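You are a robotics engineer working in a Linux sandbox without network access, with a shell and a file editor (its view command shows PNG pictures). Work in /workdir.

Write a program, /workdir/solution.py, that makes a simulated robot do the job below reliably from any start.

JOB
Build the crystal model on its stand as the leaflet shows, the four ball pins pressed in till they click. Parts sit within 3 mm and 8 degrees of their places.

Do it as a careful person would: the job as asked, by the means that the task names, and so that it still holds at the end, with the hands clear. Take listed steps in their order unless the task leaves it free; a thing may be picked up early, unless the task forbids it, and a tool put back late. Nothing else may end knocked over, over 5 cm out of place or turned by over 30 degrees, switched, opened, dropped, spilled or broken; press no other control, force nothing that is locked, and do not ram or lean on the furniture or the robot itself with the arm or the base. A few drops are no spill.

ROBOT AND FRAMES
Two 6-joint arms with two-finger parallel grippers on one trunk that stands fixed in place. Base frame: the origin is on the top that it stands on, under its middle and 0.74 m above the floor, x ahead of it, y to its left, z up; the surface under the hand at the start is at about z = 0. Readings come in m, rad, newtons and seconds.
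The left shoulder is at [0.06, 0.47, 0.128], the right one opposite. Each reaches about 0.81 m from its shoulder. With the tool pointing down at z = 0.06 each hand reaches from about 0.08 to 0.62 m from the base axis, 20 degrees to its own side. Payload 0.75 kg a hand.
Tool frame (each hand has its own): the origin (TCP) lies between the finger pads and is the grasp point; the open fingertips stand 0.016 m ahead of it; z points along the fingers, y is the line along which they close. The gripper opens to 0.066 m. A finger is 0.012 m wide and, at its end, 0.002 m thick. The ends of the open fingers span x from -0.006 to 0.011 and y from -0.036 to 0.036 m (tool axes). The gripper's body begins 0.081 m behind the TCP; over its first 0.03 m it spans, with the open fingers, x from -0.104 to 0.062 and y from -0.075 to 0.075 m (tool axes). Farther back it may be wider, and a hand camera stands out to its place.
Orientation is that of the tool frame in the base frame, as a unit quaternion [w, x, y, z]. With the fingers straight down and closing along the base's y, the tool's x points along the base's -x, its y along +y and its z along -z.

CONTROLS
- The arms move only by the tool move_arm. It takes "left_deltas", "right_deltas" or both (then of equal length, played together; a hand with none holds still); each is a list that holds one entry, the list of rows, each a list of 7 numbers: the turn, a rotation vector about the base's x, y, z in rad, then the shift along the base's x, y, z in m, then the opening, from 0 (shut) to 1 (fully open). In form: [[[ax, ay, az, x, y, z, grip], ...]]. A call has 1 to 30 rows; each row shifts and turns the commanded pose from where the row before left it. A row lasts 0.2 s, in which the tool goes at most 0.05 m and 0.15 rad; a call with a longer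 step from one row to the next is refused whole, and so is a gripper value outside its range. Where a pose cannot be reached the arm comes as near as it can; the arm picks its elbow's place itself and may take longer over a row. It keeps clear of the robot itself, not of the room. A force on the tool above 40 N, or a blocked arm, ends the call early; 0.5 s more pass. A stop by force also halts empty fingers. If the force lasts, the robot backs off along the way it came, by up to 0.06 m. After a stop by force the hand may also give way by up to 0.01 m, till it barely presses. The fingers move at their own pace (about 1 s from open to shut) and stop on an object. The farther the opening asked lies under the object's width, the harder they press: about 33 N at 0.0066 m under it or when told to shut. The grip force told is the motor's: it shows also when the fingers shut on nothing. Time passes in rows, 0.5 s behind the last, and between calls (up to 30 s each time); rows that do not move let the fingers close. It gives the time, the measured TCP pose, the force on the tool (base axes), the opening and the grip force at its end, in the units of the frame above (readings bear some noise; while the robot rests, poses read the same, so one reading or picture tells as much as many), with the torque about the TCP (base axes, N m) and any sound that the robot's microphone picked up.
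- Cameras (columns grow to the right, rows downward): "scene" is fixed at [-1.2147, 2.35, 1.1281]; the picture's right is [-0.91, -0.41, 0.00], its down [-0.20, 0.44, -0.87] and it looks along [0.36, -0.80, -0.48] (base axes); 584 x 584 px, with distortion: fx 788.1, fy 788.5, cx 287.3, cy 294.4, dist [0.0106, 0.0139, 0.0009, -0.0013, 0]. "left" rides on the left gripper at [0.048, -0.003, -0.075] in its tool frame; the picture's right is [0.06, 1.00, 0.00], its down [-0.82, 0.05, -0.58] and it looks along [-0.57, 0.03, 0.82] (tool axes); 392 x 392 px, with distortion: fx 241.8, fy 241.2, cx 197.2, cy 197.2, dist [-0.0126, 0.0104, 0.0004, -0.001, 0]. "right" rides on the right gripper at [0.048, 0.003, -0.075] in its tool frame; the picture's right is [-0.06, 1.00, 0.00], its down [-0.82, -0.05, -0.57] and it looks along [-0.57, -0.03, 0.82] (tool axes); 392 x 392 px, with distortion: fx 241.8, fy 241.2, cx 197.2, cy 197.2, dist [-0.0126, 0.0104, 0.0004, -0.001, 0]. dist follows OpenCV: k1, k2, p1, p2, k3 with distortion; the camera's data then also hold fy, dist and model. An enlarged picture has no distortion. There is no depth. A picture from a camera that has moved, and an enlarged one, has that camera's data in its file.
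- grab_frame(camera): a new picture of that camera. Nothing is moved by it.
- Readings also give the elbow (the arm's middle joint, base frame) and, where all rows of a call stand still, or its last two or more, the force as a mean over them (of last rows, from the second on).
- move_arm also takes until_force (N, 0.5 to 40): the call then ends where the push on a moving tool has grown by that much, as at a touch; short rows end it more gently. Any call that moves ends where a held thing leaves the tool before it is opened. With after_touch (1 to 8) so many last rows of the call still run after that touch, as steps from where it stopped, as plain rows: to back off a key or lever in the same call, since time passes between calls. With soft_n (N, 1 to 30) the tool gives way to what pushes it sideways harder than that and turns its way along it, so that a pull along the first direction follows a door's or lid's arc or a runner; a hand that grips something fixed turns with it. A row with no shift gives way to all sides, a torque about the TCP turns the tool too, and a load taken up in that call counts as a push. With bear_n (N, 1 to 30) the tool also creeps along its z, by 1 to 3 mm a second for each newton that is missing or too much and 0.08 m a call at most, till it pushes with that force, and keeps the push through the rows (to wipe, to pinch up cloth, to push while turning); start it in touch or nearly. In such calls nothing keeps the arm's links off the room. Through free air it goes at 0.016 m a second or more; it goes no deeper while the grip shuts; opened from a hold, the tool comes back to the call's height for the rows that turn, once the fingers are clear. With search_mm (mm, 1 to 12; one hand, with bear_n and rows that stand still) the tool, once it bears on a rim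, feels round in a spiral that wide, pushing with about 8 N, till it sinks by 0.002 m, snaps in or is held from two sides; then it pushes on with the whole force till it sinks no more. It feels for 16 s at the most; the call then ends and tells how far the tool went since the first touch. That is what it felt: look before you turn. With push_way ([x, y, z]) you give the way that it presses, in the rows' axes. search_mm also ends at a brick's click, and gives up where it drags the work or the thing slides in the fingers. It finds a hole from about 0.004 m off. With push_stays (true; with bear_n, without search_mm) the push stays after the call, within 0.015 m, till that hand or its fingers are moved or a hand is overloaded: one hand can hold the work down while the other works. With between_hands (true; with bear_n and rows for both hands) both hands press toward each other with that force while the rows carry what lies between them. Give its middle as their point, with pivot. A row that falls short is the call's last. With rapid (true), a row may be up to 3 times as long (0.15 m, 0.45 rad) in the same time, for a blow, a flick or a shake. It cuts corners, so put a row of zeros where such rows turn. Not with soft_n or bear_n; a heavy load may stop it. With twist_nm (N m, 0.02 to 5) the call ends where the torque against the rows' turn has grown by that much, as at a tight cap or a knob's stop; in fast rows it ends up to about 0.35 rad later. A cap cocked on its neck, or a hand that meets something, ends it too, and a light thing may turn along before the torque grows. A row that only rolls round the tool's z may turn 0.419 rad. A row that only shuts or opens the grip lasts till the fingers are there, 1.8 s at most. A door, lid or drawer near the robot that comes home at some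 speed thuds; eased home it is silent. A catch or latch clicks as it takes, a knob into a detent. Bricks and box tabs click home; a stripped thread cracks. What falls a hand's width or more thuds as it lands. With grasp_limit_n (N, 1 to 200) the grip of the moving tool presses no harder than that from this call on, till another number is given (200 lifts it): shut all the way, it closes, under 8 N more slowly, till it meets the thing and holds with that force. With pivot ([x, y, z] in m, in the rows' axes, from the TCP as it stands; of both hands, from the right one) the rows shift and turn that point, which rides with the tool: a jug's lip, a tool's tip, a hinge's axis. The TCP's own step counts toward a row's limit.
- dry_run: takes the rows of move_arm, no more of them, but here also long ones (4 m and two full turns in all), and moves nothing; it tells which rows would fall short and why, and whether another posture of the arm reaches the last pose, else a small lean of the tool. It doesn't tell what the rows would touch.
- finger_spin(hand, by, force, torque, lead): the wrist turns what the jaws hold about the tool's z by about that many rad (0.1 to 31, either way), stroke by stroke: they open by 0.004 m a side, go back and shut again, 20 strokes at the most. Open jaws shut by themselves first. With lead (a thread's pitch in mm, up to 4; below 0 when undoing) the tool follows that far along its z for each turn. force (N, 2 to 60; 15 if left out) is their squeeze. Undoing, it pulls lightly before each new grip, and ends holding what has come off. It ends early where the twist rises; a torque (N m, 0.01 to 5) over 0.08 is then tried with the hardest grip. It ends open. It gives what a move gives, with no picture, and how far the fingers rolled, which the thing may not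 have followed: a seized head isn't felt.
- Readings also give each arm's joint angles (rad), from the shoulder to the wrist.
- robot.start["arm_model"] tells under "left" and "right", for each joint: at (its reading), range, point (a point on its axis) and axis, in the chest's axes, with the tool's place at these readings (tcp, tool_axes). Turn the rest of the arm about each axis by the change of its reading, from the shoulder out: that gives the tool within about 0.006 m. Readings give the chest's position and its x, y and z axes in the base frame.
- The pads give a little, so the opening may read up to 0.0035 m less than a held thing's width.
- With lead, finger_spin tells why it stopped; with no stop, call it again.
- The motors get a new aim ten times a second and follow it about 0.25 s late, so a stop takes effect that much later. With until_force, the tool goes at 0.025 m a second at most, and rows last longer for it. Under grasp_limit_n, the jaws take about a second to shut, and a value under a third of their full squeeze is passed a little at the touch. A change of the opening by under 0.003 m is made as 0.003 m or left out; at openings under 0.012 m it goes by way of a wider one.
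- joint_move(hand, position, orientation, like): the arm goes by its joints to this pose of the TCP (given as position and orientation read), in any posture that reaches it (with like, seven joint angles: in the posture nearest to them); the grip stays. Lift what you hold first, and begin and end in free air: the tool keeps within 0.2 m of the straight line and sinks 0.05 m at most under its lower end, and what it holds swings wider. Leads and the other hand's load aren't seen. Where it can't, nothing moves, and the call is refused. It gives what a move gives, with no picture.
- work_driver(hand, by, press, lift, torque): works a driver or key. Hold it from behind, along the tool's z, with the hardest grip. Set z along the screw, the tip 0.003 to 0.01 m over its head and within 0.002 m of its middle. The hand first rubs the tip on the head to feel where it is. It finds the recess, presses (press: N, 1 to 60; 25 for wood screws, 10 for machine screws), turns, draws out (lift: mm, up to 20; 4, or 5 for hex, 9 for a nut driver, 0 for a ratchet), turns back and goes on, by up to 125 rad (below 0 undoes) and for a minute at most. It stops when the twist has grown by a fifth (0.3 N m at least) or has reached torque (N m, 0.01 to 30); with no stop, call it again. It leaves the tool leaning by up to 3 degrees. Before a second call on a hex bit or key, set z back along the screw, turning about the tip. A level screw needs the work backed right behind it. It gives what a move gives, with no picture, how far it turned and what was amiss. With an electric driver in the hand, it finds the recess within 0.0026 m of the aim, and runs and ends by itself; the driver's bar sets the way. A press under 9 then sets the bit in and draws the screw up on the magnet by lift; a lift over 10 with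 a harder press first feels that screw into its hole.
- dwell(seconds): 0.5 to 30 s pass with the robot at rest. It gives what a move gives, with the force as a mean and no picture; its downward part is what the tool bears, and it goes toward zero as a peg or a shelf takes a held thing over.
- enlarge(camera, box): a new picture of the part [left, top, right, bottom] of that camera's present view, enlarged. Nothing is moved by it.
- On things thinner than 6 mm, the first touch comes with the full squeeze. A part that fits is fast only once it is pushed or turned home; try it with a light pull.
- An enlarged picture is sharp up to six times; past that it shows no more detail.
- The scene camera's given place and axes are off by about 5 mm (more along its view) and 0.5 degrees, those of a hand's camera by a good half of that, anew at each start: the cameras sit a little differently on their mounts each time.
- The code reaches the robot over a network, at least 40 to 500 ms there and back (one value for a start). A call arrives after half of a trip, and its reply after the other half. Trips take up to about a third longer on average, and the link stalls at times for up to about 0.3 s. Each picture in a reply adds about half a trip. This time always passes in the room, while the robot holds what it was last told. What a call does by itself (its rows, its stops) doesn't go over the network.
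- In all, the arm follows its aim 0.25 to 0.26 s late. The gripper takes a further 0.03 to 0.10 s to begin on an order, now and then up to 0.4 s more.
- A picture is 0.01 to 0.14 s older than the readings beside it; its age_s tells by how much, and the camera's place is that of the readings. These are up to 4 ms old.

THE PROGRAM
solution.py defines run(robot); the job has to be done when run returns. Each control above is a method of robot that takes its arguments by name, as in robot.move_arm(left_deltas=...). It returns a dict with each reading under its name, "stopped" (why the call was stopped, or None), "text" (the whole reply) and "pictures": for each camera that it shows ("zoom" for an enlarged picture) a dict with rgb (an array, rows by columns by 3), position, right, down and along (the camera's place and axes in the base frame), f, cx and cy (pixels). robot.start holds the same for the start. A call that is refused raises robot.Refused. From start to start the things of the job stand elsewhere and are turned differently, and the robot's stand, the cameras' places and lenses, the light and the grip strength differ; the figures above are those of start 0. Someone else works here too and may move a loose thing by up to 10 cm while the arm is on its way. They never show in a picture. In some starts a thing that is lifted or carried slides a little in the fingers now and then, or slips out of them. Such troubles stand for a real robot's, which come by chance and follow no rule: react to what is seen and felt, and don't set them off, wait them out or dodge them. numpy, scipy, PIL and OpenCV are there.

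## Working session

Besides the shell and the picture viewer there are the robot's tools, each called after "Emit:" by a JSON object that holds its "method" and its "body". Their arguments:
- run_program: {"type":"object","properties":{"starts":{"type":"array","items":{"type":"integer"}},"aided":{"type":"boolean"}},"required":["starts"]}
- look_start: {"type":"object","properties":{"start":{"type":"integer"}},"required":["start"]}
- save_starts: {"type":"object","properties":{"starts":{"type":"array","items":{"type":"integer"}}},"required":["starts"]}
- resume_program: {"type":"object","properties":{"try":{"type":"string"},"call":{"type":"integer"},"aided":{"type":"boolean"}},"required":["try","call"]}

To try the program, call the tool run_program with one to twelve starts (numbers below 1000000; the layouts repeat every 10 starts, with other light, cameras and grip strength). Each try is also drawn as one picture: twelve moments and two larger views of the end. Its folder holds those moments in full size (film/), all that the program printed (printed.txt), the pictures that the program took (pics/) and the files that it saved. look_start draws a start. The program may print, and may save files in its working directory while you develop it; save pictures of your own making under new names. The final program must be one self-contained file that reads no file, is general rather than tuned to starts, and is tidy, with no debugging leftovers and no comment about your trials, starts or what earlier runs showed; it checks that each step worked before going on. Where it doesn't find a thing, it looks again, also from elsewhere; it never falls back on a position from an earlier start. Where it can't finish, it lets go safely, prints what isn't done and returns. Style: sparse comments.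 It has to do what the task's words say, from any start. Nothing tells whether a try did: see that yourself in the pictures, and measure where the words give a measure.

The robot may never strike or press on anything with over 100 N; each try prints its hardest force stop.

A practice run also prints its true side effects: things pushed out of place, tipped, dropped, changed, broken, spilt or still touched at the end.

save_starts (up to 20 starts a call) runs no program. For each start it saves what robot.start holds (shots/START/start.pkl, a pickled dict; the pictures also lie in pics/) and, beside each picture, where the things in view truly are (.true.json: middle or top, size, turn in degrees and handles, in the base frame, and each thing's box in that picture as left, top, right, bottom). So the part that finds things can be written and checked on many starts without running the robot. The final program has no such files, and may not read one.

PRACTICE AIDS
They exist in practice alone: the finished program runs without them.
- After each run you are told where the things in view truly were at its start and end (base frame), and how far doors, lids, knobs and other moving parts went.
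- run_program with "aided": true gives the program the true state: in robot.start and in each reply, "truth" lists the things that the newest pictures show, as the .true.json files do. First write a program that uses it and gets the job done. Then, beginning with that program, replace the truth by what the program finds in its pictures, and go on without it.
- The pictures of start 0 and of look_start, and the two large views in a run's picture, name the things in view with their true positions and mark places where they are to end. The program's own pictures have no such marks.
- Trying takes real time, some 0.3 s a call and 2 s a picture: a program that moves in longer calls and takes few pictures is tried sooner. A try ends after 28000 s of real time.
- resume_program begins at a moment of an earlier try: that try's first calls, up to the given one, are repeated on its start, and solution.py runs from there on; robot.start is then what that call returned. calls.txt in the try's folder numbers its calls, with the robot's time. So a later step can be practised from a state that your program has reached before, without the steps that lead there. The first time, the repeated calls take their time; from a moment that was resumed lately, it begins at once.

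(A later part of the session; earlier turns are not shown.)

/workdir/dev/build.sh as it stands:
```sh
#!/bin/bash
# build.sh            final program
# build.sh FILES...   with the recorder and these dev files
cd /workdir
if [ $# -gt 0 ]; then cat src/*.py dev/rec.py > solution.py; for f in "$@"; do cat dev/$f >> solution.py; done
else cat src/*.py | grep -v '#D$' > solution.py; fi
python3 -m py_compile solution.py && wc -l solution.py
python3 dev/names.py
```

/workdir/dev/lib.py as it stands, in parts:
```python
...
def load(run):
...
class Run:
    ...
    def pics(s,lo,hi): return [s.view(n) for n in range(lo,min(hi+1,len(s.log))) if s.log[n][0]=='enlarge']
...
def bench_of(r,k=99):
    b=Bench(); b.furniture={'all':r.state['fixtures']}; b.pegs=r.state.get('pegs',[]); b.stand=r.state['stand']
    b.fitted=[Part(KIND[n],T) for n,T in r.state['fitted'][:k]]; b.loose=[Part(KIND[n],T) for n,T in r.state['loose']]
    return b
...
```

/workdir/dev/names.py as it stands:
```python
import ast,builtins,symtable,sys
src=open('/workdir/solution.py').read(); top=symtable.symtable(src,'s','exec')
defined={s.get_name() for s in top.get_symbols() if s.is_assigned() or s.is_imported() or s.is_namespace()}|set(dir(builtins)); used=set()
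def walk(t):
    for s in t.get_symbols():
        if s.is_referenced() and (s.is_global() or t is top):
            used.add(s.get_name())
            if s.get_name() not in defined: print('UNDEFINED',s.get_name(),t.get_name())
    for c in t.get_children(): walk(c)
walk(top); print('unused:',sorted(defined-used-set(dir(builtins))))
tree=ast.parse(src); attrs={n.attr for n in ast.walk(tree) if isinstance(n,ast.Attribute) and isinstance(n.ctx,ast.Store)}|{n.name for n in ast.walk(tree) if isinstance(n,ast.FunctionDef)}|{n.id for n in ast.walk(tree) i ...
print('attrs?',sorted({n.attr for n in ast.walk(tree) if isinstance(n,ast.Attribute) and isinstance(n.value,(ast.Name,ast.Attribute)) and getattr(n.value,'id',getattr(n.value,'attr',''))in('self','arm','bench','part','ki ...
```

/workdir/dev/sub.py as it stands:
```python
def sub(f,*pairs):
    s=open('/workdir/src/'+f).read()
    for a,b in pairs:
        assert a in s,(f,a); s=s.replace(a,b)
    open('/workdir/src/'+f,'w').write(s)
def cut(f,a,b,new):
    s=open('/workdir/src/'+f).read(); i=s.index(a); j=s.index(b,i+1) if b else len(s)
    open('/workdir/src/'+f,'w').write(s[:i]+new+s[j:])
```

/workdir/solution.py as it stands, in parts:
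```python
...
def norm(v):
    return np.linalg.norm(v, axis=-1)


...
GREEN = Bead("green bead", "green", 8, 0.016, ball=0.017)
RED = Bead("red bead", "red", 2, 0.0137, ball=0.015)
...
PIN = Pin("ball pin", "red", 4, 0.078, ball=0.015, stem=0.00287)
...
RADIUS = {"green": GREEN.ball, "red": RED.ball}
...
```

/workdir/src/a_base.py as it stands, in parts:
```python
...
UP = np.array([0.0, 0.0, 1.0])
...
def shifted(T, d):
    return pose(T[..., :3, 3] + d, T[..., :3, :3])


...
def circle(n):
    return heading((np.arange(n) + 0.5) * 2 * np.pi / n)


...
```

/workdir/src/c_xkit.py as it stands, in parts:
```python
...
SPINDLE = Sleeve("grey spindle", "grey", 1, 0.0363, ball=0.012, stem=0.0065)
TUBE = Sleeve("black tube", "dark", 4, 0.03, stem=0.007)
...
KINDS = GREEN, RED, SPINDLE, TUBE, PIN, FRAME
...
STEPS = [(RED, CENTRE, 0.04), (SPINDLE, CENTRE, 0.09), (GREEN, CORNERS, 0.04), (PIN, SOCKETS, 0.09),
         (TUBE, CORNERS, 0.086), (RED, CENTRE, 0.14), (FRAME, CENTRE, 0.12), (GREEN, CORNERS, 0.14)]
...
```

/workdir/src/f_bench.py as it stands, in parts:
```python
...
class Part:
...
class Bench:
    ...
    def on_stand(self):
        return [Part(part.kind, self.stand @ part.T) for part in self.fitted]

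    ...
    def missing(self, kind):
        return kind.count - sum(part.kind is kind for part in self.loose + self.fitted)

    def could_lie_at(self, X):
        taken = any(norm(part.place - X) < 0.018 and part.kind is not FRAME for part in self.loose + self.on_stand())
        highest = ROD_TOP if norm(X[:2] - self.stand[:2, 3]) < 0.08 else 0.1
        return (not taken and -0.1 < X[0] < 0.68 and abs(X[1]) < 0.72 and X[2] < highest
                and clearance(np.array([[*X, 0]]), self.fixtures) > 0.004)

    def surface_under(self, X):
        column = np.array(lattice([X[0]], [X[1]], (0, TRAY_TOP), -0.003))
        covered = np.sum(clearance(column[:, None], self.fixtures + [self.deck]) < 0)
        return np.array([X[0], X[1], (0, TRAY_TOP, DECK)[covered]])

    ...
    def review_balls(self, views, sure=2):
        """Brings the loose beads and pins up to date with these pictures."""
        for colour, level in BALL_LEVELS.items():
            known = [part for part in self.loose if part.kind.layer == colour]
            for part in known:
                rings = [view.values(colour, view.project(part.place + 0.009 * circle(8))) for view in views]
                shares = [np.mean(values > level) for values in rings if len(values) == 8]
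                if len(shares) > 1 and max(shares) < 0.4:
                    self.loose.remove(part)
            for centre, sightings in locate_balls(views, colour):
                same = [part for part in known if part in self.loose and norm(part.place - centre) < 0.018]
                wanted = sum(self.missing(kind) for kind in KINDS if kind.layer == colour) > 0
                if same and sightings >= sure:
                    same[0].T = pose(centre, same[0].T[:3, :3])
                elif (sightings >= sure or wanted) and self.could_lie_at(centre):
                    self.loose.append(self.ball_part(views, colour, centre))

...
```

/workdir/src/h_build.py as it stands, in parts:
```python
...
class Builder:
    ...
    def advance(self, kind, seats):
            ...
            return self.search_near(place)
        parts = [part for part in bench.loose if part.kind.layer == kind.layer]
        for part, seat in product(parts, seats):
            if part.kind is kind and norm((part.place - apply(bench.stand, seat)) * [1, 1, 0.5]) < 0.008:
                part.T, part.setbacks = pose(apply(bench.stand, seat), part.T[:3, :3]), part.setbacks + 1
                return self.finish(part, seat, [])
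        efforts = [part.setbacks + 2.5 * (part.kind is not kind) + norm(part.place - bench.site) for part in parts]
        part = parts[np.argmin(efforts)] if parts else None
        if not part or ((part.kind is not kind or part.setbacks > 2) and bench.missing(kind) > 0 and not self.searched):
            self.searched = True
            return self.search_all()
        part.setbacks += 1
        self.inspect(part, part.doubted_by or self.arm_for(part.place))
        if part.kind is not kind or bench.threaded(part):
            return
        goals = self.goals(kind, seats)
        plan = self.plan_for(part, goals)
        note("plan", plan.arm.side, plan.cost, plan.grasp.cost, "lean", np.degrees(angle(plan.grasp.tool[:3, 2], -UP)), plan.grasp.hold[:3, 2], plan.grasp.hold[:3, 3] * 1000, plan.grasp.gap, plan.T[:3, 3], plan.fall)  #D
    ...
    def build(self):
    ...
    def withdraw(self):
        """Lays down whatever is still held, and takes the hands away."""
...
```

```bash
cd /workdir/dev && cat > e.py <<'E'
from sub import *
sub('h_build.py',
("""        if not part or ((part.kind is not kind or part.setbacks > 2) and bench.missing(kind) > 0 and not self.searched):
""","""        if part and part.setbacks > 4:  # what is known of the loose parts may be wrong
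            bench.loose, part = [], None
        if not part or ((part.kind is not kind or part.setbacks > 2) and bench.missing(kind) > 0 and not self.searched):
"""))
E
python3 e.py; cat > x_ghost.py <<'E'
def main(b):
    del STEPS[2:]
    survey = b.survey
    def planted():
        survey()
        s = [p for p in b.bench.loose if p.kind is SPINDLE][0]
        b.bench.loose += [Part(TUBE, shifted(s.T, 0.02 * w + 0.01 * UP)) for w in circle(4)]
    b.survey = planted
    try: b.build()
    except Halt as h: print('STOPPED', h)
    b.withdraw()
    print('missing', {k.name: b.bench.missing(k) for k in KINDS if b.bench.missing(k)})
E
cd ..; dev/build.sh x_ghost.py
```

```text
2195 solution.py
unused: ['run']
attrs? ['sum']
```

Emit:
{"method": "run_program", "body": {"starts": [115,118], "aided": true}}

```text
start 115: the program ran to its end; ended at 581 s after 226 calls; force stops 0; side effects: none; picture: runs/023_start115/film.png
truly, at the start (base frame, m): crystal model stand middle [0.325, 0.05, 0.075], turned 150.0 degrees; green bead middle [0.195, 0.259, 0.025], turned -66.0 degrees; green bead middle [0.093, 0.241, 0.016], turned -162.0 degrees; green bead middle [0.402, 0.324, 0.025], turned -67.0 degrees; red bead middle [0.148, 0.364, 0.015], turned 137.0 degrees; green bead middle [0.229, 0.558, 0.017], turned -8.0 degrees; green bead middle [0.322, 0.456, 0.025], turned 8.0 degrees; green bead middle [0.34, 0.305, 0.026], turned -176.0 degrees; green bead middle [0.164, 0.201, 0.016], turned -96.0 degrees; red bead middle [0.337, 0.229, 0.023], turned -69.0 degrees; grey spindle bead middle [0.281, 0.256, 0.045], turned 61.0 degrees; black spacer tube middle [0.205, -0.16, 0.039], turned -90.0 degrees; black spacer tube middle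 [0.265, -0.16, 0.039], turned -90.0 degrees; black spacer tube middle [0.325, -0.16, 0.039], turned -90.0 degrees; black spacer tube middle [0.385, -0.16, 0.039], turned -90.0 degrees; white square frame middle [0.35, -0.295, 0.021], turned -90.0 degrees
truly, at the end (base frame, m): crystal model stand middle [0.325, 0.05, 0.075], turned 150.0 degrees; green bead middle [0.195, 0.259, 0.025], turned -66.0 degrees; green bead middle [0.093, 0.241, 0.016], turned -162.0 degrees; green bead middle [0.402, 0.324, 0.025], turned -67.0 degrees; red bead middle [0.325, 0.051, 0.04], turned 22.0 degrees; green bead middle [0.229, 0.558, 0.017], turned -8.0 degrees; green bead middle [0.322, 0.456, 0.025], turned 8.0 degrees; green bead middle [0.34, 0.305, 0.026], turned -176.0 degrees; green bead middle [0.164, 0.201, 0.016], turned -96.0 degrees; red bead middle [0.397, 0.253, 0.024], turned -68.0 degrees; grey spindle bead middle [0.325, 0.05, 0.09], turned -74.0 degrees; black spacer tube middle [0.205, -0.16, 0.039], turned -90.0 degrees; black spacer tube middle [0.265, -0.16, 0.039], turned -90.0 degrees; black spacer tube middle [0.325, -0.16, 0.039], turned -90.0 degrees; black spacer tube middle [0.385, -0.16, 0.039], turned -90.0 degrees; white square frame middle [0.35, -0.295, 0.021], turned -90.0 degrees
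missing {}
fitted 2 cpu 75 wall 589 halts 6

start 118: the program ran to its end; ended at 467 s after 225 calls; force stops 0; side effects: none; picture: runs/023_start118/film.png
truly, at the start (base frame, m): crystal model stand middle [0.38, 0.062, 0.075], turned 178.0 degrees; green bead middle [0.063, 0.32, 0.016], turned -76.0 degrees; green bead middle [0.221, 0.336, 0.025], turned 5.0 degrees; green bead middle [0.342, 0.287, 0.025], turned 97.0 degrees; red bead middle [0.199, 0.498, 0.014], turned 4.0 degrees; green bead middle [0.48, 0.271, 0.025], turned -165.0 degrees; green bead middle [0.511, 0.343, 0.017], turned -98.0 degrees; green bead middle [0.437, 0.152, 0.017], turned 135.0 degrees; green bead middle [0.483, 0.454, 0.025], turned 68.0 degrees; red bead middle [0.273, 0.171, 0.014], turned -12.0 degrees; grey spindle bead middle [0.351, 0.203, 0.036], turned 67.0 degrees; black spacer tube middle [0.255, -0.16, 0.039], turned -90.0 degrees; black spacer tube middle [0.315, -0.16, 0.039], turned -90.0 degrees; black spacer tube middle [0.375, -0.16, 0.039], turned -90.0 degrees; black spacer tube middle [0.435, -0.16, 0.039], turned -90.0 degrees; white square frame middle [0.4, -0.295, 0.021], turned -90.0 degrees
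truly, at the end (base frame, m): crystal model stand middle [0.38, 0.062, 0.075], turned 178.0 degrees; green bead middle [0.063, 0.32, 0.016], turned -76.0 degrees; green bead middle [0.221, 0.336, 0.025], turned 5.0 degrees; green bead middle [0.342, 0.287, 0.025], turned 97.0 degrees; red bead middle [0.199, 0.498, 0.014], turned 4.0 degrees; green bead middle [0.48, 0.271, 0.025], turned -165.0 degrees; green bead middle [0.511, 0.343, 0.017], turned -98.0 degrees; green bead middle [0.437, 0.152, 0.017], turned 135.0 degrees; green bead middle [0.483, 0.454, 0.025], turned 68.0 degrees; red bead middle [0.381, 0.062, 0.04], turned 83.0 degrees; grey spindle bead middle [0.38, 0.062, 0.09], turned -25.0 degrees; black spacer tube middle [0.255, -0.16, 0.039], turned -90.0 degrees; black spacer tube middle [0.315, -0.16, 0.039], turned -90.0 degrees; black spacer tube middle [0.435, -0.16, 0.039], turned -90.0 degrees; white square frame middle [0.4, -0.295, 0.021], turned -90.0 degrees; red ball pin middle [0.255, -0.215, 0.057], turned -90.0 degrees
missing {'green bead': 1, 'ball pin': -1}
fitted 2 cpu 79 wall 508 halts 5
```

```bash
cd /workdir; grep -E "HALT|stock|red ball" runs/023_start118/notes.txt | cut -c1-110; python3 - <<'E'
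import pickle,numpy as np
log,kept,state=pickle.load(open('/workdir/runs/023_start118/log.pkl','rb'))
for n,T in state['loose']:
    if 'tube' not in n: print(n,(T[:3,3]*1000).round())
seen={}
for name,kw,rep in log[-130:]:
    for t in rep.get('truth') or []:
        if 'bead' in t['name'] or 'pin' in t['name']: seen[(t['name'],tuple(np.round(t['centre'],2)))]=1
print(sorted(seen))
E
dev/build.sh; awk 'length>120' solution.py; grep -nE "open\(|pickle|note\(|truth|import os|#D" solution.py; cp solution.py dev/final_024.py
```

```text
82 red ball [0.28 0.17 0.01] 0.0169
82 red ball [0.2 0.5 0.01] 0.0507
82 stock {'black tube': 4, 'ball pin': 4, 'white frame': 1}
82 red ball [ 0.26 -0.22 0.09] 0.188
82 red ball [ 0.23 -0.23 0.02] 0.12
82 red ball [ 0.2 -0.38 0.01] 0.205
82 red ball [ 0.18 -0.18 0.01] 0.225
82 stock {'red bead': -1, 'ball pin': 1}
112 HALT no way was found to take a grey spindle to the stand
116 HALT no way was found to take a grey spindle to the stand
120 HALT no way was found to take a grey spindle to the stand
124 HALT no way was found to take a grey spindle to the stand
128 HALT no way was found to take a grey spindle to the stand
158 red ball [0.2 0.5 0.01] 0.0609
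158 red ball [ 0.18 -0.18 0.01] 0.137
158 stock {'black tube': 4, 'ball pin': 3, 'white frame': 1}
186 red ball [ 0.26 -0.21 0.09] 0.282
186 red ball [ 0.2 -0.38 0.01] 0.201
186 red ball [ 0.23 -0.23 0.02] 0.159
186 red ball [0.39 0.08 0.03] 0.177
186 stock {'green bead': 2, 'ball pin': -1}
192 stock {'green bead': 1, 'ball pin': -1}
green bead [177. 234.  11.]
green bead [224. 336.  25.]
green bead [487. 455.  25.]
green bead [514. 343.  17.]
green bead [484. 271.  24.]
green bead [ 66. 320.  16.]
red bead [201. 498.  14.]
ball pin [ 185. -176.   15.]
ball pin [ 259. -215.   89.]
ball pin [ 201. -380.   15.]
ball pin [ 228. -234.   25.]
ball pin [388.  80.  33.]
white frame [ 404. -295.   23.]
green bead [440. 154.  16.]
[('green bead', (np.float64(0.06), np.float64(0.32), np.float64(0.02))), ('green bead', (np.float64(0.22), np.float64(0.34), np.float64(0.02))), ('green bead', (np.float64(0.34), np.float64(0.29), np.float64(0.02))), ('green bead', (np.float64(0.44), np.float64(0.15), np.float64(0.02))), ('green bead', (np.float64(0.48), np.float64(0.27), np.float64(0.02))), ('green bead', (np.float64(0.48), np.float64(0.45), np.float64(0.02))), ('green bead', (np.float64(0.51), np.float64(0.34), np.float64(0.02))), ('grey spindle bead', (np.float64(0.35), np.float64(0.2), np.float64(0.04))), ('grey spindle bead', (np.float64(0.38), np.float64(0.06), np.float64(0.09))), ('grey spindle bead', (np.float64(0.38), np.float64(0.06), np.float64(0.1))), ('grey spindle bead', (np.float64(0.38), np.float64(0.06), np.float64(0.17))), ('grey spindle bead', (np.float64(0.38), np.float64(0.06), np.float64(0.18))), ('red bead', (np.float64(0.2), np.float64(0.5), np.float64(0.01))), ('red bead', (np.float64(0.38), np.float64(0.06), np.float64(0.04))), ('red bead', (np.float64(0.38), np.float64(0.06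), np.float64(0.08))), ('red bead', (np.float64(0.38), np.float64(0.06), np.float64(0.15))), ('red bead', (np.float64(0.38), np.float64(0.06), np.float64(0.17))), ('red bead', (np.float64(0.38), np.float64(0.06), np.float64(0.18)))]
2118 solution.py
unused: ['run']
attrs? ['sum']
```

```bash
cd /workdir/dev && cat > e.py <<'E'
from sub import *
sub('f_bench.py',
("""                elif (sightings >= sure or wanted) and self.could_lie_at(centre):
""","""                elif (sightings >= sure or wanted) and self.could_lie_at(centre) and not self.cuts_model(centre):
"""),
("""    def surface_under(self, X):""","""    def cuts_model(self, centre):
        \"\"\"Whether a ball at this centre would overlap a fitted one.\"\"\"
        return any(norm(part.place - centre) < 0.026 for part in self.on_stand() if part.kind.layer in RADIUS)

    def surface_under(self, X):"""))
E
python3 e.py; ls ../runs/023_start118/pics | wc -l; python3 - <<'E'
from lib import *
r=Run('023_start118'); b=bench_of(r,1); b.loose=[]
for lo,hi,side in((129,158,'left'),(159,186,'right')): b.review_balls([v for v in r.pics(lo,hi) if v.arm.side==side],3)
print({x.name:b.missing(x) for x in (GREEN,RED,PIN)}); print([(p.kind.name,(p.place*1000).round().tolist()) for p in b.loose if p.kind is not GREEN])
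E
cd ..; dev/build.sh; awk 'length>120' solution.py; grep -nE "open\(|pickle|note\(|truth|import os|#D" solution.py; cp solution.py dev/final_024.py
```

```text
200
{'green bead': 2, 'red bead': 0, 'ball pin': 0}
[('red bead', [201.0, 498.0, 14.0]), ('ball pin', [185.0, -176.0, 15.0]), ('ball pin', [259.0, -215.0, 89.0]), ('ball pin', [201.0, -380.0, 15.0]), ('ball pin', [228.0, -234.0, 25.0])]
2122 solution.py
unused: ['run']
attrs? ['sum']
```

```bash
cd /workdir && cmp solution.py dev/final_024.py && echo "final build in place" && tail -14 solution.py
```

```text
final build in place
            except Halt as halt:
                print(f"While withdrawing: {halt}.")


def run(robot):
    builder = Builder(robot)
    try:
        builder.build()
    except Halt as halt:
        print(f"Stopped, because {halt}.")
    finally:
        left = [f"{len(seats)} x {kind.name}" for kind, *where in STEPS if (seats := builder.open_seats(*where))]
        print(f"Not fitted: {', '.join(left)}." if left else "The model is built.")
        builder.withdraw()
```

Emit:
{"method": "run_program", "body": {"starts": [120,121,122,123,124,125,126,127,128,129]}}

```text
start 120: the program ran to its end; ended at 1426 s after 755 calls; force stops 0; side effects: none; picture: runs/024_start120/film.png
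truly, at the start (base frame, m): crystal model stand middle [0.304, 0.069, 0.075], turned 100.0 degrees; green bead middle [0.069, 0.31, 0.016], turned 148.0 degrees; green bead middle [0.191, 0.229, 0.016], turned 47.0 degrees; green bead middle [0.231, 0.428, 0.025], turned -65.0 degrees; green bead middle [0.382, 0.257, 0.025], turned -173.0 degrees; red bead middle [0.273, 0.278, 0.023], turned -146.0 degrees; green bead middle [0.289, 0.382, 0.025], turned -71.0 degrees; green bead middle [0.278, 0.171, 0.017], turned 127.0 degrees; green bead middle [0.438, 0.36, 0.025], turned 71.0 degrees; red bead middle [0.435, 0.253, 0.023], turned -136.0 degrees; grey spindle bead middle [0.499, 0.363, 0.036], turned 85.0 degrees; black spacer tube middle [0.255, -0.16, 0.039], turned -90.0 degrees; black spacer tube middle [0.315, -0.16, 0.039], turned -90.0 degrees; black spacer tube middle [0.375, -0.16, 0.039], turned -90.0 degrees; black spacer tube middle [0.435, -0.16, 0.039], turned -90.0 degrees; white square frame middle [0.4, -0.295, 0.021], turned -90.0 degrees
truly, at the end (base frame, m): crystal model stand middle [0.305, 0.067, 0.075], turned 98.0 degrees; green bead middle [0.348, 0.123, 0.14], turned -70.0 degrees; green bead middle [0.263, 0.011, 0.14], turned 49.0 degrees; green bead middle [0.264, 0.01, 0.04], turned -121.0 degrees; red bead middle [0.305, 0.067, 0.04], turned -22.0 degrees; green bead middle [0.362, 0.024, 0.04], turned 1.0 degrees; green bead middle [0.249, 0.109, 0.04], turned -93.0 degrees; green bead middle [0.362, 0.024, 0.14], turned -18.0 degrees; green bead middle [0.249, 0.109, 0.14], turned 140.0 degrees; red bead middle [0.305, 0.067, 0.14], turned 98.0 degrees; grey spindle bead middle [0.305, 0.067, 0.09], turned 34.0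 degrees; black spacer tube middle [0.362, 0.025, 0.086], turned -170.0 degrees; black spacer tube middle [0.263, 0.01, 0.086], turned -8.0 degrees; black spacer tube middle [0.249, 0.109, 0.086], turned -142.0 degrees; black spacer tube middle [0.348, 0.123, 0.086], turned -119.0 degrees; white square frame middle [0.306, 0.066, 0.12], turned 98.0 degrees
The model is built.

start 121: the program ran to its end; ended at 1204 s after 670 calls; force stops 0; side effects: none; picture: runs/024_start121/film.png
truly, at the start (base frame, m): crystal model stand middle [0.294, -0.039, 0.075], turned -172.0 degrees; green bead middle [0.253, 0.255, 0.025], turned 5.0 degrees; green bead middle [0.321, 0.427, 0.016], turned 127.0 degrees; green bead middle [0.097, 0.351, 0.016], turned -171.0 degrees; green bead middle [0.349, 0.168, 0.025], turned 155.0 degrees; red bead middle [0.097, 0.125, 0.014], turned -130.0 degrees; green bead middle [0.409, 0.21, 0.025], turned 115.0 degrees; green bead middle [0.488, 0.041, 0.017], turned -15.0 degrees; green bead middle [0.24, 0.068, 0.017], turned -9.0 degrees; green bead middle [0.409, 0.117, 0.025], turned 26.0 degrees; red bead middle [0.341, 0.337, 0.023], turned -49.0 degrees; grey spindle bead middle [0.394, 0.36, 0.045], turned 31.0 degrees; black spacer tube middle [0.248, -0.257, 0.039], turned -91.0 degrees; black spacer tube middle [0.308, -0.258, 0.039], turned -91.0 degrees; black spacer tube middle [0.368, -0.258, 0.039], turned -91.0 degrees; black spacer tube middle [0.428, -0.259, 0.039], turned -91.0 degrees
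truly, at the end (base frame, m): crystal model stand middle [0.23, -0.08, 0.075], turned -172.0 degrees; green bead middle [0.174, -0.038, 0.14], turned 87.0 degrees; green bead middle [0.286, -0.123, 0.14], turned -166.0 degrees; green bead middle [0.188, -0.137, 0.14], turned 32.0 degrees; green bead middle [0.187, -0.137, 0.04], turned -132.0 degrees; red bead middle [0.23, -0.081, 0.04], turned -78.0 degrees; green bead middle [0.272, -0.024, 0.14], turned 40.0 degrees; green bead middle [0.286, -0.123, 0.04], turned 164.0 degrees; green bead middle [0.173, -0.038, 0.04], turned 155.0 degrees; red bead middle [0.23, -0.081, 0.14], turned 95.0 degrees; black spacer tube middle [0.187, -0.137, 0.086], turned -114.0 degrees; black spacer tube middle [0.286, -0.123, 0.086], turned 129.0 degrees; black spacer tube middle [0.173, -0.039, 0.086], turned -96.0 degrees; white square frame middle [0.231, -0.081, 0.12], turned -82.0 degrees; red ball pin middle [0.181, -0.088, 0.059], turned -168.0 degrees; red ball pin middle [0.279, -0.073, 0.058], turned -48.0 degrees
The model is built.

start 122: the program ran to its end; ended at 1459 s after 774 calls; force stops 0; side effects: none; picture: runs/024_start122/film.png
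truly, at the start (base frame, m): crystal model stand middle [0.288, 0.029, 0.075], turned 11.0 degrees; green bead middle [0.266, 0.452, 0.025], turned 13.0 degrees; green bead middle [0.131, 0.301, 0.016], turned -158.0 degrees; green bead middle [0.272, 0.165, 0.016], turned 124.0 degrees; red bead middle [0.18, 0.241, 0.014], turned -47.0 degrees; green bead middle [0.359, 0.493, 0.016], turned 6.0 degrees; green bead middle [0.51, 0.331, 0.017], turned 92.0 degrees; green bead middle [0.423, 0.375, 0.025], turned -2.0 degrees; green bead middle [0.455, 0.218, 0.025], turned -18.0 degrees; red bead middle [0.455, 0.509, 0.015], turned -161.0 degrees; grey spindle bead middle [0.376, 0.302, 0.045], turned 86.0 degrees; black spacer tube middle [0.256, -0.152, 0.039], turned -94.0 degrees; black spacer tube middle [0.316, -0.156, 0.039], turned -94.0 degrees; black spacer tube middle [0.376, -0.16, 0.039], turned -94.0 degrees; black spacer tube middle [0.436, -0.163, 0.039], turned -94.0 degrees; white square frame middle [0.392, -0.296, 0.021], turned -94.0 degrees
truly, at the end (base frame, m): crystal model stand middle [0.289, 0.028, 0.075], turned 10.0 degrees; green bead middle [0.249, -0.031, 0.14], turned 97.0 degrees; green bead middle [0.33, 0.085, 0.14], turned -100.0 degrees; green bead middle [0.249, -0.03, 0.04], turned -19.0 degrees; green bead middle [0.231, 0.067, 0.04], turned 108.0 degrees; red bead middle [0.289, 0.027, 0.04], turned -8.0 degrees; green bead middle [0.347, -0.013, 0.14], turned -79.0 degrees; green bead middle [0.231, 0.068, 0.14], turned 168.0 degrees; green bead middle [0.347, -0.013, 0.04], turned -162.0 degrees; green bead middle [0.329, 0.085, 0.04], turned 129.0 degrees; red bead middle [0.289, 0.028, 0.14], turned -168.0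 degrees; grey spindle bead middle [0.289, 0.027, 0.09], turned 173.0 degrees; black spacer tube middle [0.248, -0.031, 0.086], turned -173.0 degrees; black spacer tube middle [0.348, -0.013, 0.086], turned -7.0 degrees; black spacer tube middle [0.231, 0.068, 0.086], turned -143.0 degrees; black spacer tube middle [0.33, 0.086, 0.086], turned -125.0 degrees
The model is built.

start 123: the program ran to its end; ended at 1447 s after 813 calls; force stops 0; side effects: none; picture: runs/024_start123/film.png
truly, at the start (base frame, m): crystal model stand middle [0.303, 0.012, 0.075], turned 47.0 degrees; green bead middle [0.188, 0.494, 0.017], turned 50.0 degrees; green bead middle [0.26, 0.371, 0.025], turned -90.0 degrees; green bead middle [0.074, 0.268, 0.016], turned -90.0 degrees; green bead middle [0.445, 0.269, 0.025], turned -36.0 degrees; red bead middle [0.121, 0.288, 0.014], turned 0.0 degrees; green bead middle [0.325, 0.309, 0.025], turned -90.0 degrees; green bead middle [0.374, 0.251, 0.025], turned 139.0 degrees; green bead middle [0.267, 0.579, 0.017], turned 167.0 degrees; green bead middle [0.468, 0.366, 0.025], turned -74.0 degrees; red bead middle [0.294, 0.249, 0.023], turned 150.0 degrees; grey spindle bead middle [0.404, 0.403, 0.045], turned 46.0 degrees; black spacer tube middle [0.252, -0.16, 0.039], turned -88.0 degrees; black spacer tube middle [0.312, -0.158, 0.039], turned -88.0 degrees; black spacer tube middle [0.372, -0.156, 0.039], turned -88.0 degrees; black spacer tube middle [0.432, -0.154, 0.039], turned -88.0 degrees
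truly, at the end (base frame, m): crystal model stand middle [0.303, 0.011, 0.075], turned 47.0 degrees; green bead middle [0.373, 0.014, 0.14], turned 46.0 degrees; green bead middle [0.3, 0.081, 0.14], turned 94.0 degrees; green bead middle [0.305, -0.059, 0.04], turned 71.0 degrees; green bead middle [0.232, 0.009, 0.04], turned -81.0 degrees; red bead middle [0.303, 0.011, 0.14], turned -161.0 degrees; green bead middle [0.374, 0.014, 0.04], turned 7.0 degrees; green bead middle [0.301, 0.082, 0.04], turned -125.0 degrees; green bead middle [0.305, -0.059, 0.14], turned 59.0 degrees; green bead middle [0.232, 0.009, 0.14], turned -73.0 degrees; red bead middle [0.302, 0.011, 0.04], turned -64.0 degrees; grey spindle bead middle [0.302, 0.012, 0.09], turned -77.0 degrees; black spacer tube middle [0.232, 0.009, 0.086], turned 168.0 degrees; black spacer tube middle [0.305, -0.06, 0.086], turned -57.0 degrees; black spacer tube middle [0.373, 0.013, 0.086], turned 169.0 degrees; black spacer tube middle [0.301, 0.082, 0.086], turned -157.0 degrees
The model is built.

start 124: the program ran to its end; ended at 1446 s after 747 calls; force stops 0; side effects: none; picture: runs/024_start124/film.png
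truly, at the start (base frame, m): crystal model stand middle [0.355, 0.058, 0.075], turned 33.0 degrees; green bead middle [0.277, 0.42, 0.025], turned 5.0 degrees; green bead middle [0.26, 0.247, 0.025], turned -90.0 degrees; green bead middle [0.489, 0.355, 0.025], turned 93.0 degrees; red bead middle [0.26, 0.309, 0.023], turned -90.0 degrees; green bead middle [0.442, 0.216, 0.025], turned -96.0 degrees; green bead middle [0.325, 0.247, 0.025], turned -90.0 degrees; green bead middle [0.476, 0.435, 0.025], turned 81.0 degrees; green bead middle [0.479, 0.296, 0.025], turned -79.0 degrees; red bead middle [0.306, 0.479, 0.014], turned -4.0 degrees; grey spindle bead middle [0.366, 0.302, 0.045], turned -27.0 degrees; black spacer tube middle [0.255, -0.16, 0.039], turned -90.0 degrees; black spacer tube middle [0.315, -0.16, 0.039], turned -90.0 degrees; black spacer tube middle [0.375, -0.16, 0.039], turned -90.0 degrees; black spacer tube middle [0.435, -0.16, 0.039], turned -90.0 degrees; white square frame middle [0.402, -0.295, 0.021], turned -90.0 degrees
truly, at the end (base frame, m): crystal model stand middle [0.355, 0.057, 0.075], turned 33.0 degrees; green bead middle [0.286, 0.071, 0.14], turned 156.0 degrees; green bead middle [0.34, -0.012, 0.14], turned 100.0 degrees; green bead middle [0.339, -0.012, 0.04], turned -24.0 degrees; green bead middle [0.369, 0.127, 0.14], turned -176.0 degrees; red bead middle [0.354, 0.057, 0.04], turned 161.0 degrees; green bead middle [0.285, 0.072, 0.04], turned 22.0 degrees; green bead middle [0.37, 0.126, 0.04], turned -50.0 degrees; green bead middle [0.424, 0.043, 0.14], turned -65.0 degrees; green bead middle [0.424, 0.043, 0.04], turned -169.0 degrees; red bead middle [0.355, 0.057, 0.14], turned -108.0 degrees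; grey spindle bead middle [0.354, 0.058, 0.09], turned 50.0 degrees; black spacer tube middle [0.369, 0.127, 0.086], turned -115.0 degrees; black spacer tube middle [0.285, 0.072, 0.086], turned 168.0 degrees; black spacer tube middle [0.34, -0.012, 0.086], turned -103.0 degrees; black spacer tube middle [0.423, 0.043, 0.086], turned -147.0 degrees
The model is built.

start 125: the program ran to its end; ended at 1850 s after 930 calls; force stops 0; side effects: none; picture: runs/024_start125/film.png
truly, at the start (base frame, m): crystal model stand middle [0.325, 0.05, 0.075], turned 150.0 degrees; green bead middle [0.195, 0.259, 0.025], turned -66.0 degrees; green bead middle [0.088, 0.337, 0.016], turned 127.0 degrees; green bead middle [0.093, 0.241, 0.016], turned -162.0 degrees; green bead middle [0.402, 0.324, 0.025], turned -67.0 degrees; red bead middle [0.148, 0.364, 0.015], turned 137.0 degrees; green bead middle [0.229, 0.558, 0.017], turned -8.0 degrees; green bead middle [0.322, 0.456, 0.025], turned 8.0 degrees; green bead middle [0.34, 0.305, 0.026], turned -176.0 degrees; red bead middle [0.337, 0.229, 0.023], turned -69.0 degrees; grey spindle bead middle [0.281, 0.256, 0.045], turned 61.0 degrees; black spacer tube middle [0.205, -0.16, 0.039], turned -90.0 degrees; black spacer tube middle [0.265, -0.16, 0.039], turned -90.0 degrees; black spacer tube middle [0.325, -0.16, 0.039], turned -90.0 degrees; black spacer tube middle [0.385, -0.16, 0.039], turned -90.0 degrees; white square frame middle [0.35, -0.295, 0.021], turned -90.0 degrees
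truly, at the end (base frame, m): crystal model stand middle [0.325, 0.049, 0.075], turned 150.0 degrees; green bead middle [0.257, 0.031, 0.04], turned -70.0 degrees; green bead middle [0.308, 0.117, 0.14], turned 36.0 degrees; green bead middle [0.344, -0.019, 0.14], turned -33.0 degrees; green bead middle [0.344, -0.018, 0.04], turned 147.0 degrees; red bead middle [0.326, 0.049, 0.14], turned -124.0 degrees; green bead middle [0.394, 0.068, 0.14], turned -11.0 degrees; green bead middle [0.257, 0.031, 0.14], turned 115.0 degrees; green bead middle [0.393, 0.068, 0.04], turned -84.0 degrees; green bead middle [0.307, 0.117, 0.04], turned -130.0 degrees; red bead middle [0.325, 0.049, 0.04], turned -132.0 degrees; grey spindle bead middle [0.325, 0.05, 0.09], turned -164.0 degrees; black spacer tube middle [0.308, 0.118, 0.086], turned 0.0 degrees; black spacer tube middle [0.394, 0.068, 0.086], turned -35.0 degrees; black spacer tube middle [0.344, -0.019, 0.086], turned -31.0 degrees; black spacer tube middle [0.257, 0.031, 0.086], turned 179.0 degrees
The model is built.

start 126: the program ran to its end; ended at 1905 s after 892 calls; force stops 1, the hardest at 40 N; side effects: none; picture: runs/024_start126/film.png
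truly, at the start (base frame, m): crystal model stand middle [0.238, -0.094, 0.075], turned 36.0 degrees; green bead middle [0.116, 0.355, 0.016], turned -118.0 degrees; green bead middle [0.077, 0.243, 0.016], turned -131.0 degrees; green bead middle [0.16, 0.17, 0.017], turned 61.0 degrees; green bead middle [0.453, 0.252, 0.025], turned 150.0 degrees; red bead middle [0.239, 0.195, 0.023], turned 114.0 degrees; green bead middle [0.353, 0.123, 0.025], turned -75.0 degrees; green bead middle [0.55, 0.178, 0.017], turned -9.0 degrees; green bead middle [0.403, 0.379, 0.016], turned 0.0 degrees; green bead middle [0.491, 0.378, 0.016], turned 86.0 degrees; red bead middle [0.413, 0.106, 0.023], turned -139.0 degrees; grey spindle bead middle [0.464, 0.305, 0.045], turned -66.0 degrees; black spacer tube middle [0.255, -0.26, 0.039], turned -90.0 degrees; black spacer tube middle [0.315, -0.26, 0.039], turned -90.0 degrees; black spacer tube middle [0.375, -0.26, 0.039], turned -90.0 degrees; black spacer tube middle [0.435, -0.26, 0.039], turned -90.0 degrees
truly, at the end (base frame, m): crystal model stand middle [0.237, -0.094, 0.075], turned 36.0 degrees; green bead middle [0.249, -0.024, 0.14], turned 24.0 degrees; green bead middle [0.308, -0.105, 0.04], turned 27.0 degrees; green bead middle [0.168, -0.082, 0.04], turned -63.0 degrees; green bead middle [0.226, -0.164, 0.04], turned 133.0 degrees; red bead middle [0.237, -0.094, 0.14], turned 75.0 degrees; green bead middle [0.249, -0.024, 0.04], turned 52.0 degrees; green bead middle [0.226, -0.164, 0.14], turned -11.0 degrees; green bead middle [0.168, -0.082, 0.14], turned 8.0 degrees; green bead middle [0.307, -0.104, 0.14], turned 108.0 degrees; red bead middle [0.238, -0.094, 0.04], turned 161.0 degrees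; grey spindle bead middle [0.237, -0.093, 0.09], turned -179.0 degrees; black spacer tube middle [0.226, -0.164, 0.086], turned -38.0 degrees; black spacer tube middle [0.307, -0.105, 0.086], turned -40.0 degrees; black spacer tube middle [0.168, -0.083, 0.086], turned 68.0 degrees; black spacer tube middle [0.249, -0.024, 0.086], turned -38.0 degrees
The model is built.

start 127: the program ran to its end; ended at 1381 s after 680 calls; force stops 1, the hardest at 40 N; side effects: none; picture: runs/024_start127/film.png
truly, at the start (base frame, m): crystal model stand middle [0.237, 0.072, 0.075], turned 113.0 degrees; green bead middle [0.093, 0.25, 0.016], turned 131.0 degrees; green bead middle [0.204, 0.497, 0.016], turned 143.0 degrees; green bead middle [0.23, 0.363, 0.025], turned 130.0 degrees; green bead middle [0.287, 0.418, 0.025], turned -7.0 degrees; red bead middle [0.044, 0.34, 0.014], turned -174.0 degrees; green bead middle [0.301, 0.226, 0.025], turned 178.0 degrees; green bead middle [0.457, 0.229, 0.025], turned -45.0 degrees; green bead middle [0.383, 0.5, 0.016], turned -16.0 degrees; green bead middle [0.38, 0.247, 0.025], turned -102.0 degrees; red bead middle [0.324, 0.339, 0.023], turned -22.0 degrees; grey spindle bead middle [0.471, 0.396, 0.045], turned 25.0 degrees; black spacer tube middle [0.315, -0.16, 0.039], turned -90.0 degrees; black spacer tube middle [0.375, -0.16, 0.039], turned -90.0 degrees; black spacer tube middle [0.435, -0.16, 0.039], turned -90.0 degrees; white square frame middle [0.4, -0.295, 0.021], turned -90.0 degrees
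truly, at the end (base frame, m): crystal model stand middle [0.238, 0.072, 0.075], turned 112.0 degrees; green bead middle [0.173, 0.099, 0.04], turned -5.0 degrees; green bead middle [0.303, 0.045, 0.14], turned -166.0 degrees; green bead middle [0.265, 0.137, 0.14], turned 47.0 degrees; green bead middle [0.173, 0.099, 0.14], turned 150.0 degrees; red bead middle [0.238, 0.071, 0.14], turned -16.0 degrees; green bead middle [0.265, 0.137, 0.04], turned 36.0 degrees; green bead middle [0.211, 0.007, 0.04], turned -173.0 degrees; green bead middle [0.21, 0.007, 0.14], turned -65.0 degrees; green bead middle [0.303, 0.044, 0.04], turned -15.0 degrees; red bead middle [0.238, 0.072, 0.04], turned -145.0 degrees; grey spindle bead middle [0.237, 0.072, 0.09], turned -93.0 degrees; black spacer tube middle [0.211, 0.007, 0.086], turned -173.0 degrees; black spacer tube middle [0.303, 0.044, 0.086], turned 8.0 degrees; black spacer tube middle [0.173, 0.099, 0.086], turned 67.0 degrees; white square frame middle [0.238, 0.072, 0.12], turned -68.0 degrees
The model is built.

start 128: the program ran to its end; ended at 1402 s after 739 calls; force stops 0; side effects: none; picture: runs/024_start128/film.png
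truly, at the start (base frame, m): crystal model stand middle [0.38, 0.062, 0.075], turned 178.0 degrees; green bead middle [0.063, 0.32, 0.016], turned -76.0 degrees; green bead middle [0.221, 0.336, 0.025], turned 5.0 degrees; green bead middle [0.176, 0.226, 0.016], turned 125.0 degrees; green bead middle [0.342, 0.287, 0.025], turned 97.0 degrees; red bead middle [0.199, 0.498, 0.014], turned 4.0 degrees; green bead middle [0.437, 0.153, 0.017], turned 135.0 degrees; red bead middle [0.273, 0.171, 0.014], turned -12.0 degrees; grey spindle bead middle [0.351, 0.203, 0.036], turned 67.0 degrees; black spacer tube middle [0.255, -0.16, 0.039], turned -90.0 degrees; black spacer tube middle [0.315, -0.16, 0.039], turned -90.0 degrees; black spacer tube middle [0.375, -0.16, 0.039], turned -90.0 degrees; black spacer tube middle [0.435, -0.16, 0.039], turned -90.0 degrees; white square frame middle [0.4, -0.295, 0.021], turned -90.0 degrees; red ball pin middle [0.255, -0.215, 0.057], turned -90.0 degrees; red ball pin middle [0.152, -0.188, 0.01], turned -94.0 degrees
truly, at the end (base frame, m): crystal model stand middle [0.38, 0.062, 0.075], turned 178.0 degrees; green bead middle [0.428, 0.01, 0.14], turned 162.0 degrees; green bead middle [0.332, 0.114, 0.14], turned -178.0 degrees; green bead middle [0.428, 0.01, 0.04], turned -135.0 degrees; green bead middle [0.432, 0.11, 0.04], turned -62.0 degrees; red bead middle [0.381, 0.062, 0.14], turned -177.0 degrees; green bead middle [0.329, 0.014, 0.04], turned -98.0 degrees; green bead middle [0.432, 0.11, 0.14], turned 143.0 degrees; green bead middle [0.332, 0.114, 0.04], turned 77.0 degrees; green bead middle [0.328, 0.014, 0.14], turned -144.0 degrees; red bead middle [0.38, 0.061, 0.04], turned 10.0 degrees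; grey spindle bead middle [0.38, 0.062, 0.09], turned 140.0 degrees; black spacer tube middle [0.432, 0.109, 0.086], turned -122.0 degrees; black spacer tube middle [0.333, 0.114, 0.086], turned -134.0 degrees; black spacer tube middle [0.328, 0.013, 0.086], turned -2.0 degrees; black spacer tube middle [0.428, 0.01, 0.086], turned -164.0 degrees
The model is built.

start 129: the program ran to its end; ended at 1458 s after 768 calls; force stops 0; side effects: none; picture: runs/024_start129/film.png
truly, at the start (base frame, m): crystal model stand middle [0.323, 0.042, 0.075], turned -73.0 degrees; green bead middle [0.254, 0.518, 0.016], turned -23.0 degrees; green bead middle [0.271, 0.292, 0.025], turned -99.0 degrees; green bead middle [0.329, 0.415, 0.025], turned -63.0 degrees; red bead middle [0.123, 0.249, 0.014], turned 15.0 degrees; green bead middle [0.362, 0.353, 0.025], turned -21.0 degrees; green bead middle [0.481, 0.377, 0.025], turned 176.0 degrees; green bead middle [0.452, 0.554, 0.017], turned -69.0 degrees; green bead middle [0.424, 0.359, 0.025], turned -11.0 degrees; red bead middle [0.453, 0.253, 0.023], turned -74.0 degrees; grey spindle bead middle [0.387, 0.259, 0.045], turned -66.0 degrees; black spacer tube middle [0.249, -0.165, 0.039], turned -87.0 degrees; black spacer tube middle [0.309, -0.161, 0.039], turned -87.0 degrees; black spacer tube middle [0.369, -0.157, 0.039], turned -87.0 degrees; black spacer tube middle [0.429, -0.154, 0.039], turned -87.0 degrees; white square frame middle [0.402, -0.29, 0.021], turned -87.0 degrees
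truly, at the end (base frame, m): crystal model stand middle [0.323, 0.042, 0.075], turned -73.0 degrees; green bead middle [0.385, 0.008, 0.04], turned -84.0 degrees; green bead middle [0.29, -0.02, 0.14], turned 84.0 degrees; green bead middle [0.261, 0.075, 0.04], turned -154.0 degrees; green bead middle [0.357, 0.104, 0.14], turned 104.0 degrees; red bead middle [0.323, 0.042, 0.14], turned 153.0 degrees; green bead middle [0.357, 0.105, 0.04], turned -154.0 degrees; green bead middle [0.261, 0.076, 0.14], turned 45.0 degrees; green bead middle [0.385, 0.009, 0.14], turned -91.0 degrees; green bead middle [0.29, -0.02, 0.04], turned -30.0 degrees; red bead middle [0.323, 0.042, 0.04], turned -136.0 degrees; grey spindle bead middle [0.324, 0.043, 0.09], turned 54.0 degrees; black spacer tube middle [0.262, 0.075, 0.086], turned -176.0 degrees; black spacer tube middle [0.29, -0.02, 0.086], turned 170.0 degrees; black spacer tube middle [0.386, 0.009, 0.086], turned 170.0 degrees; black spacer tube middle [0.357, 0.105, 0.086], turned -165.0 degrees
The model is built.
```

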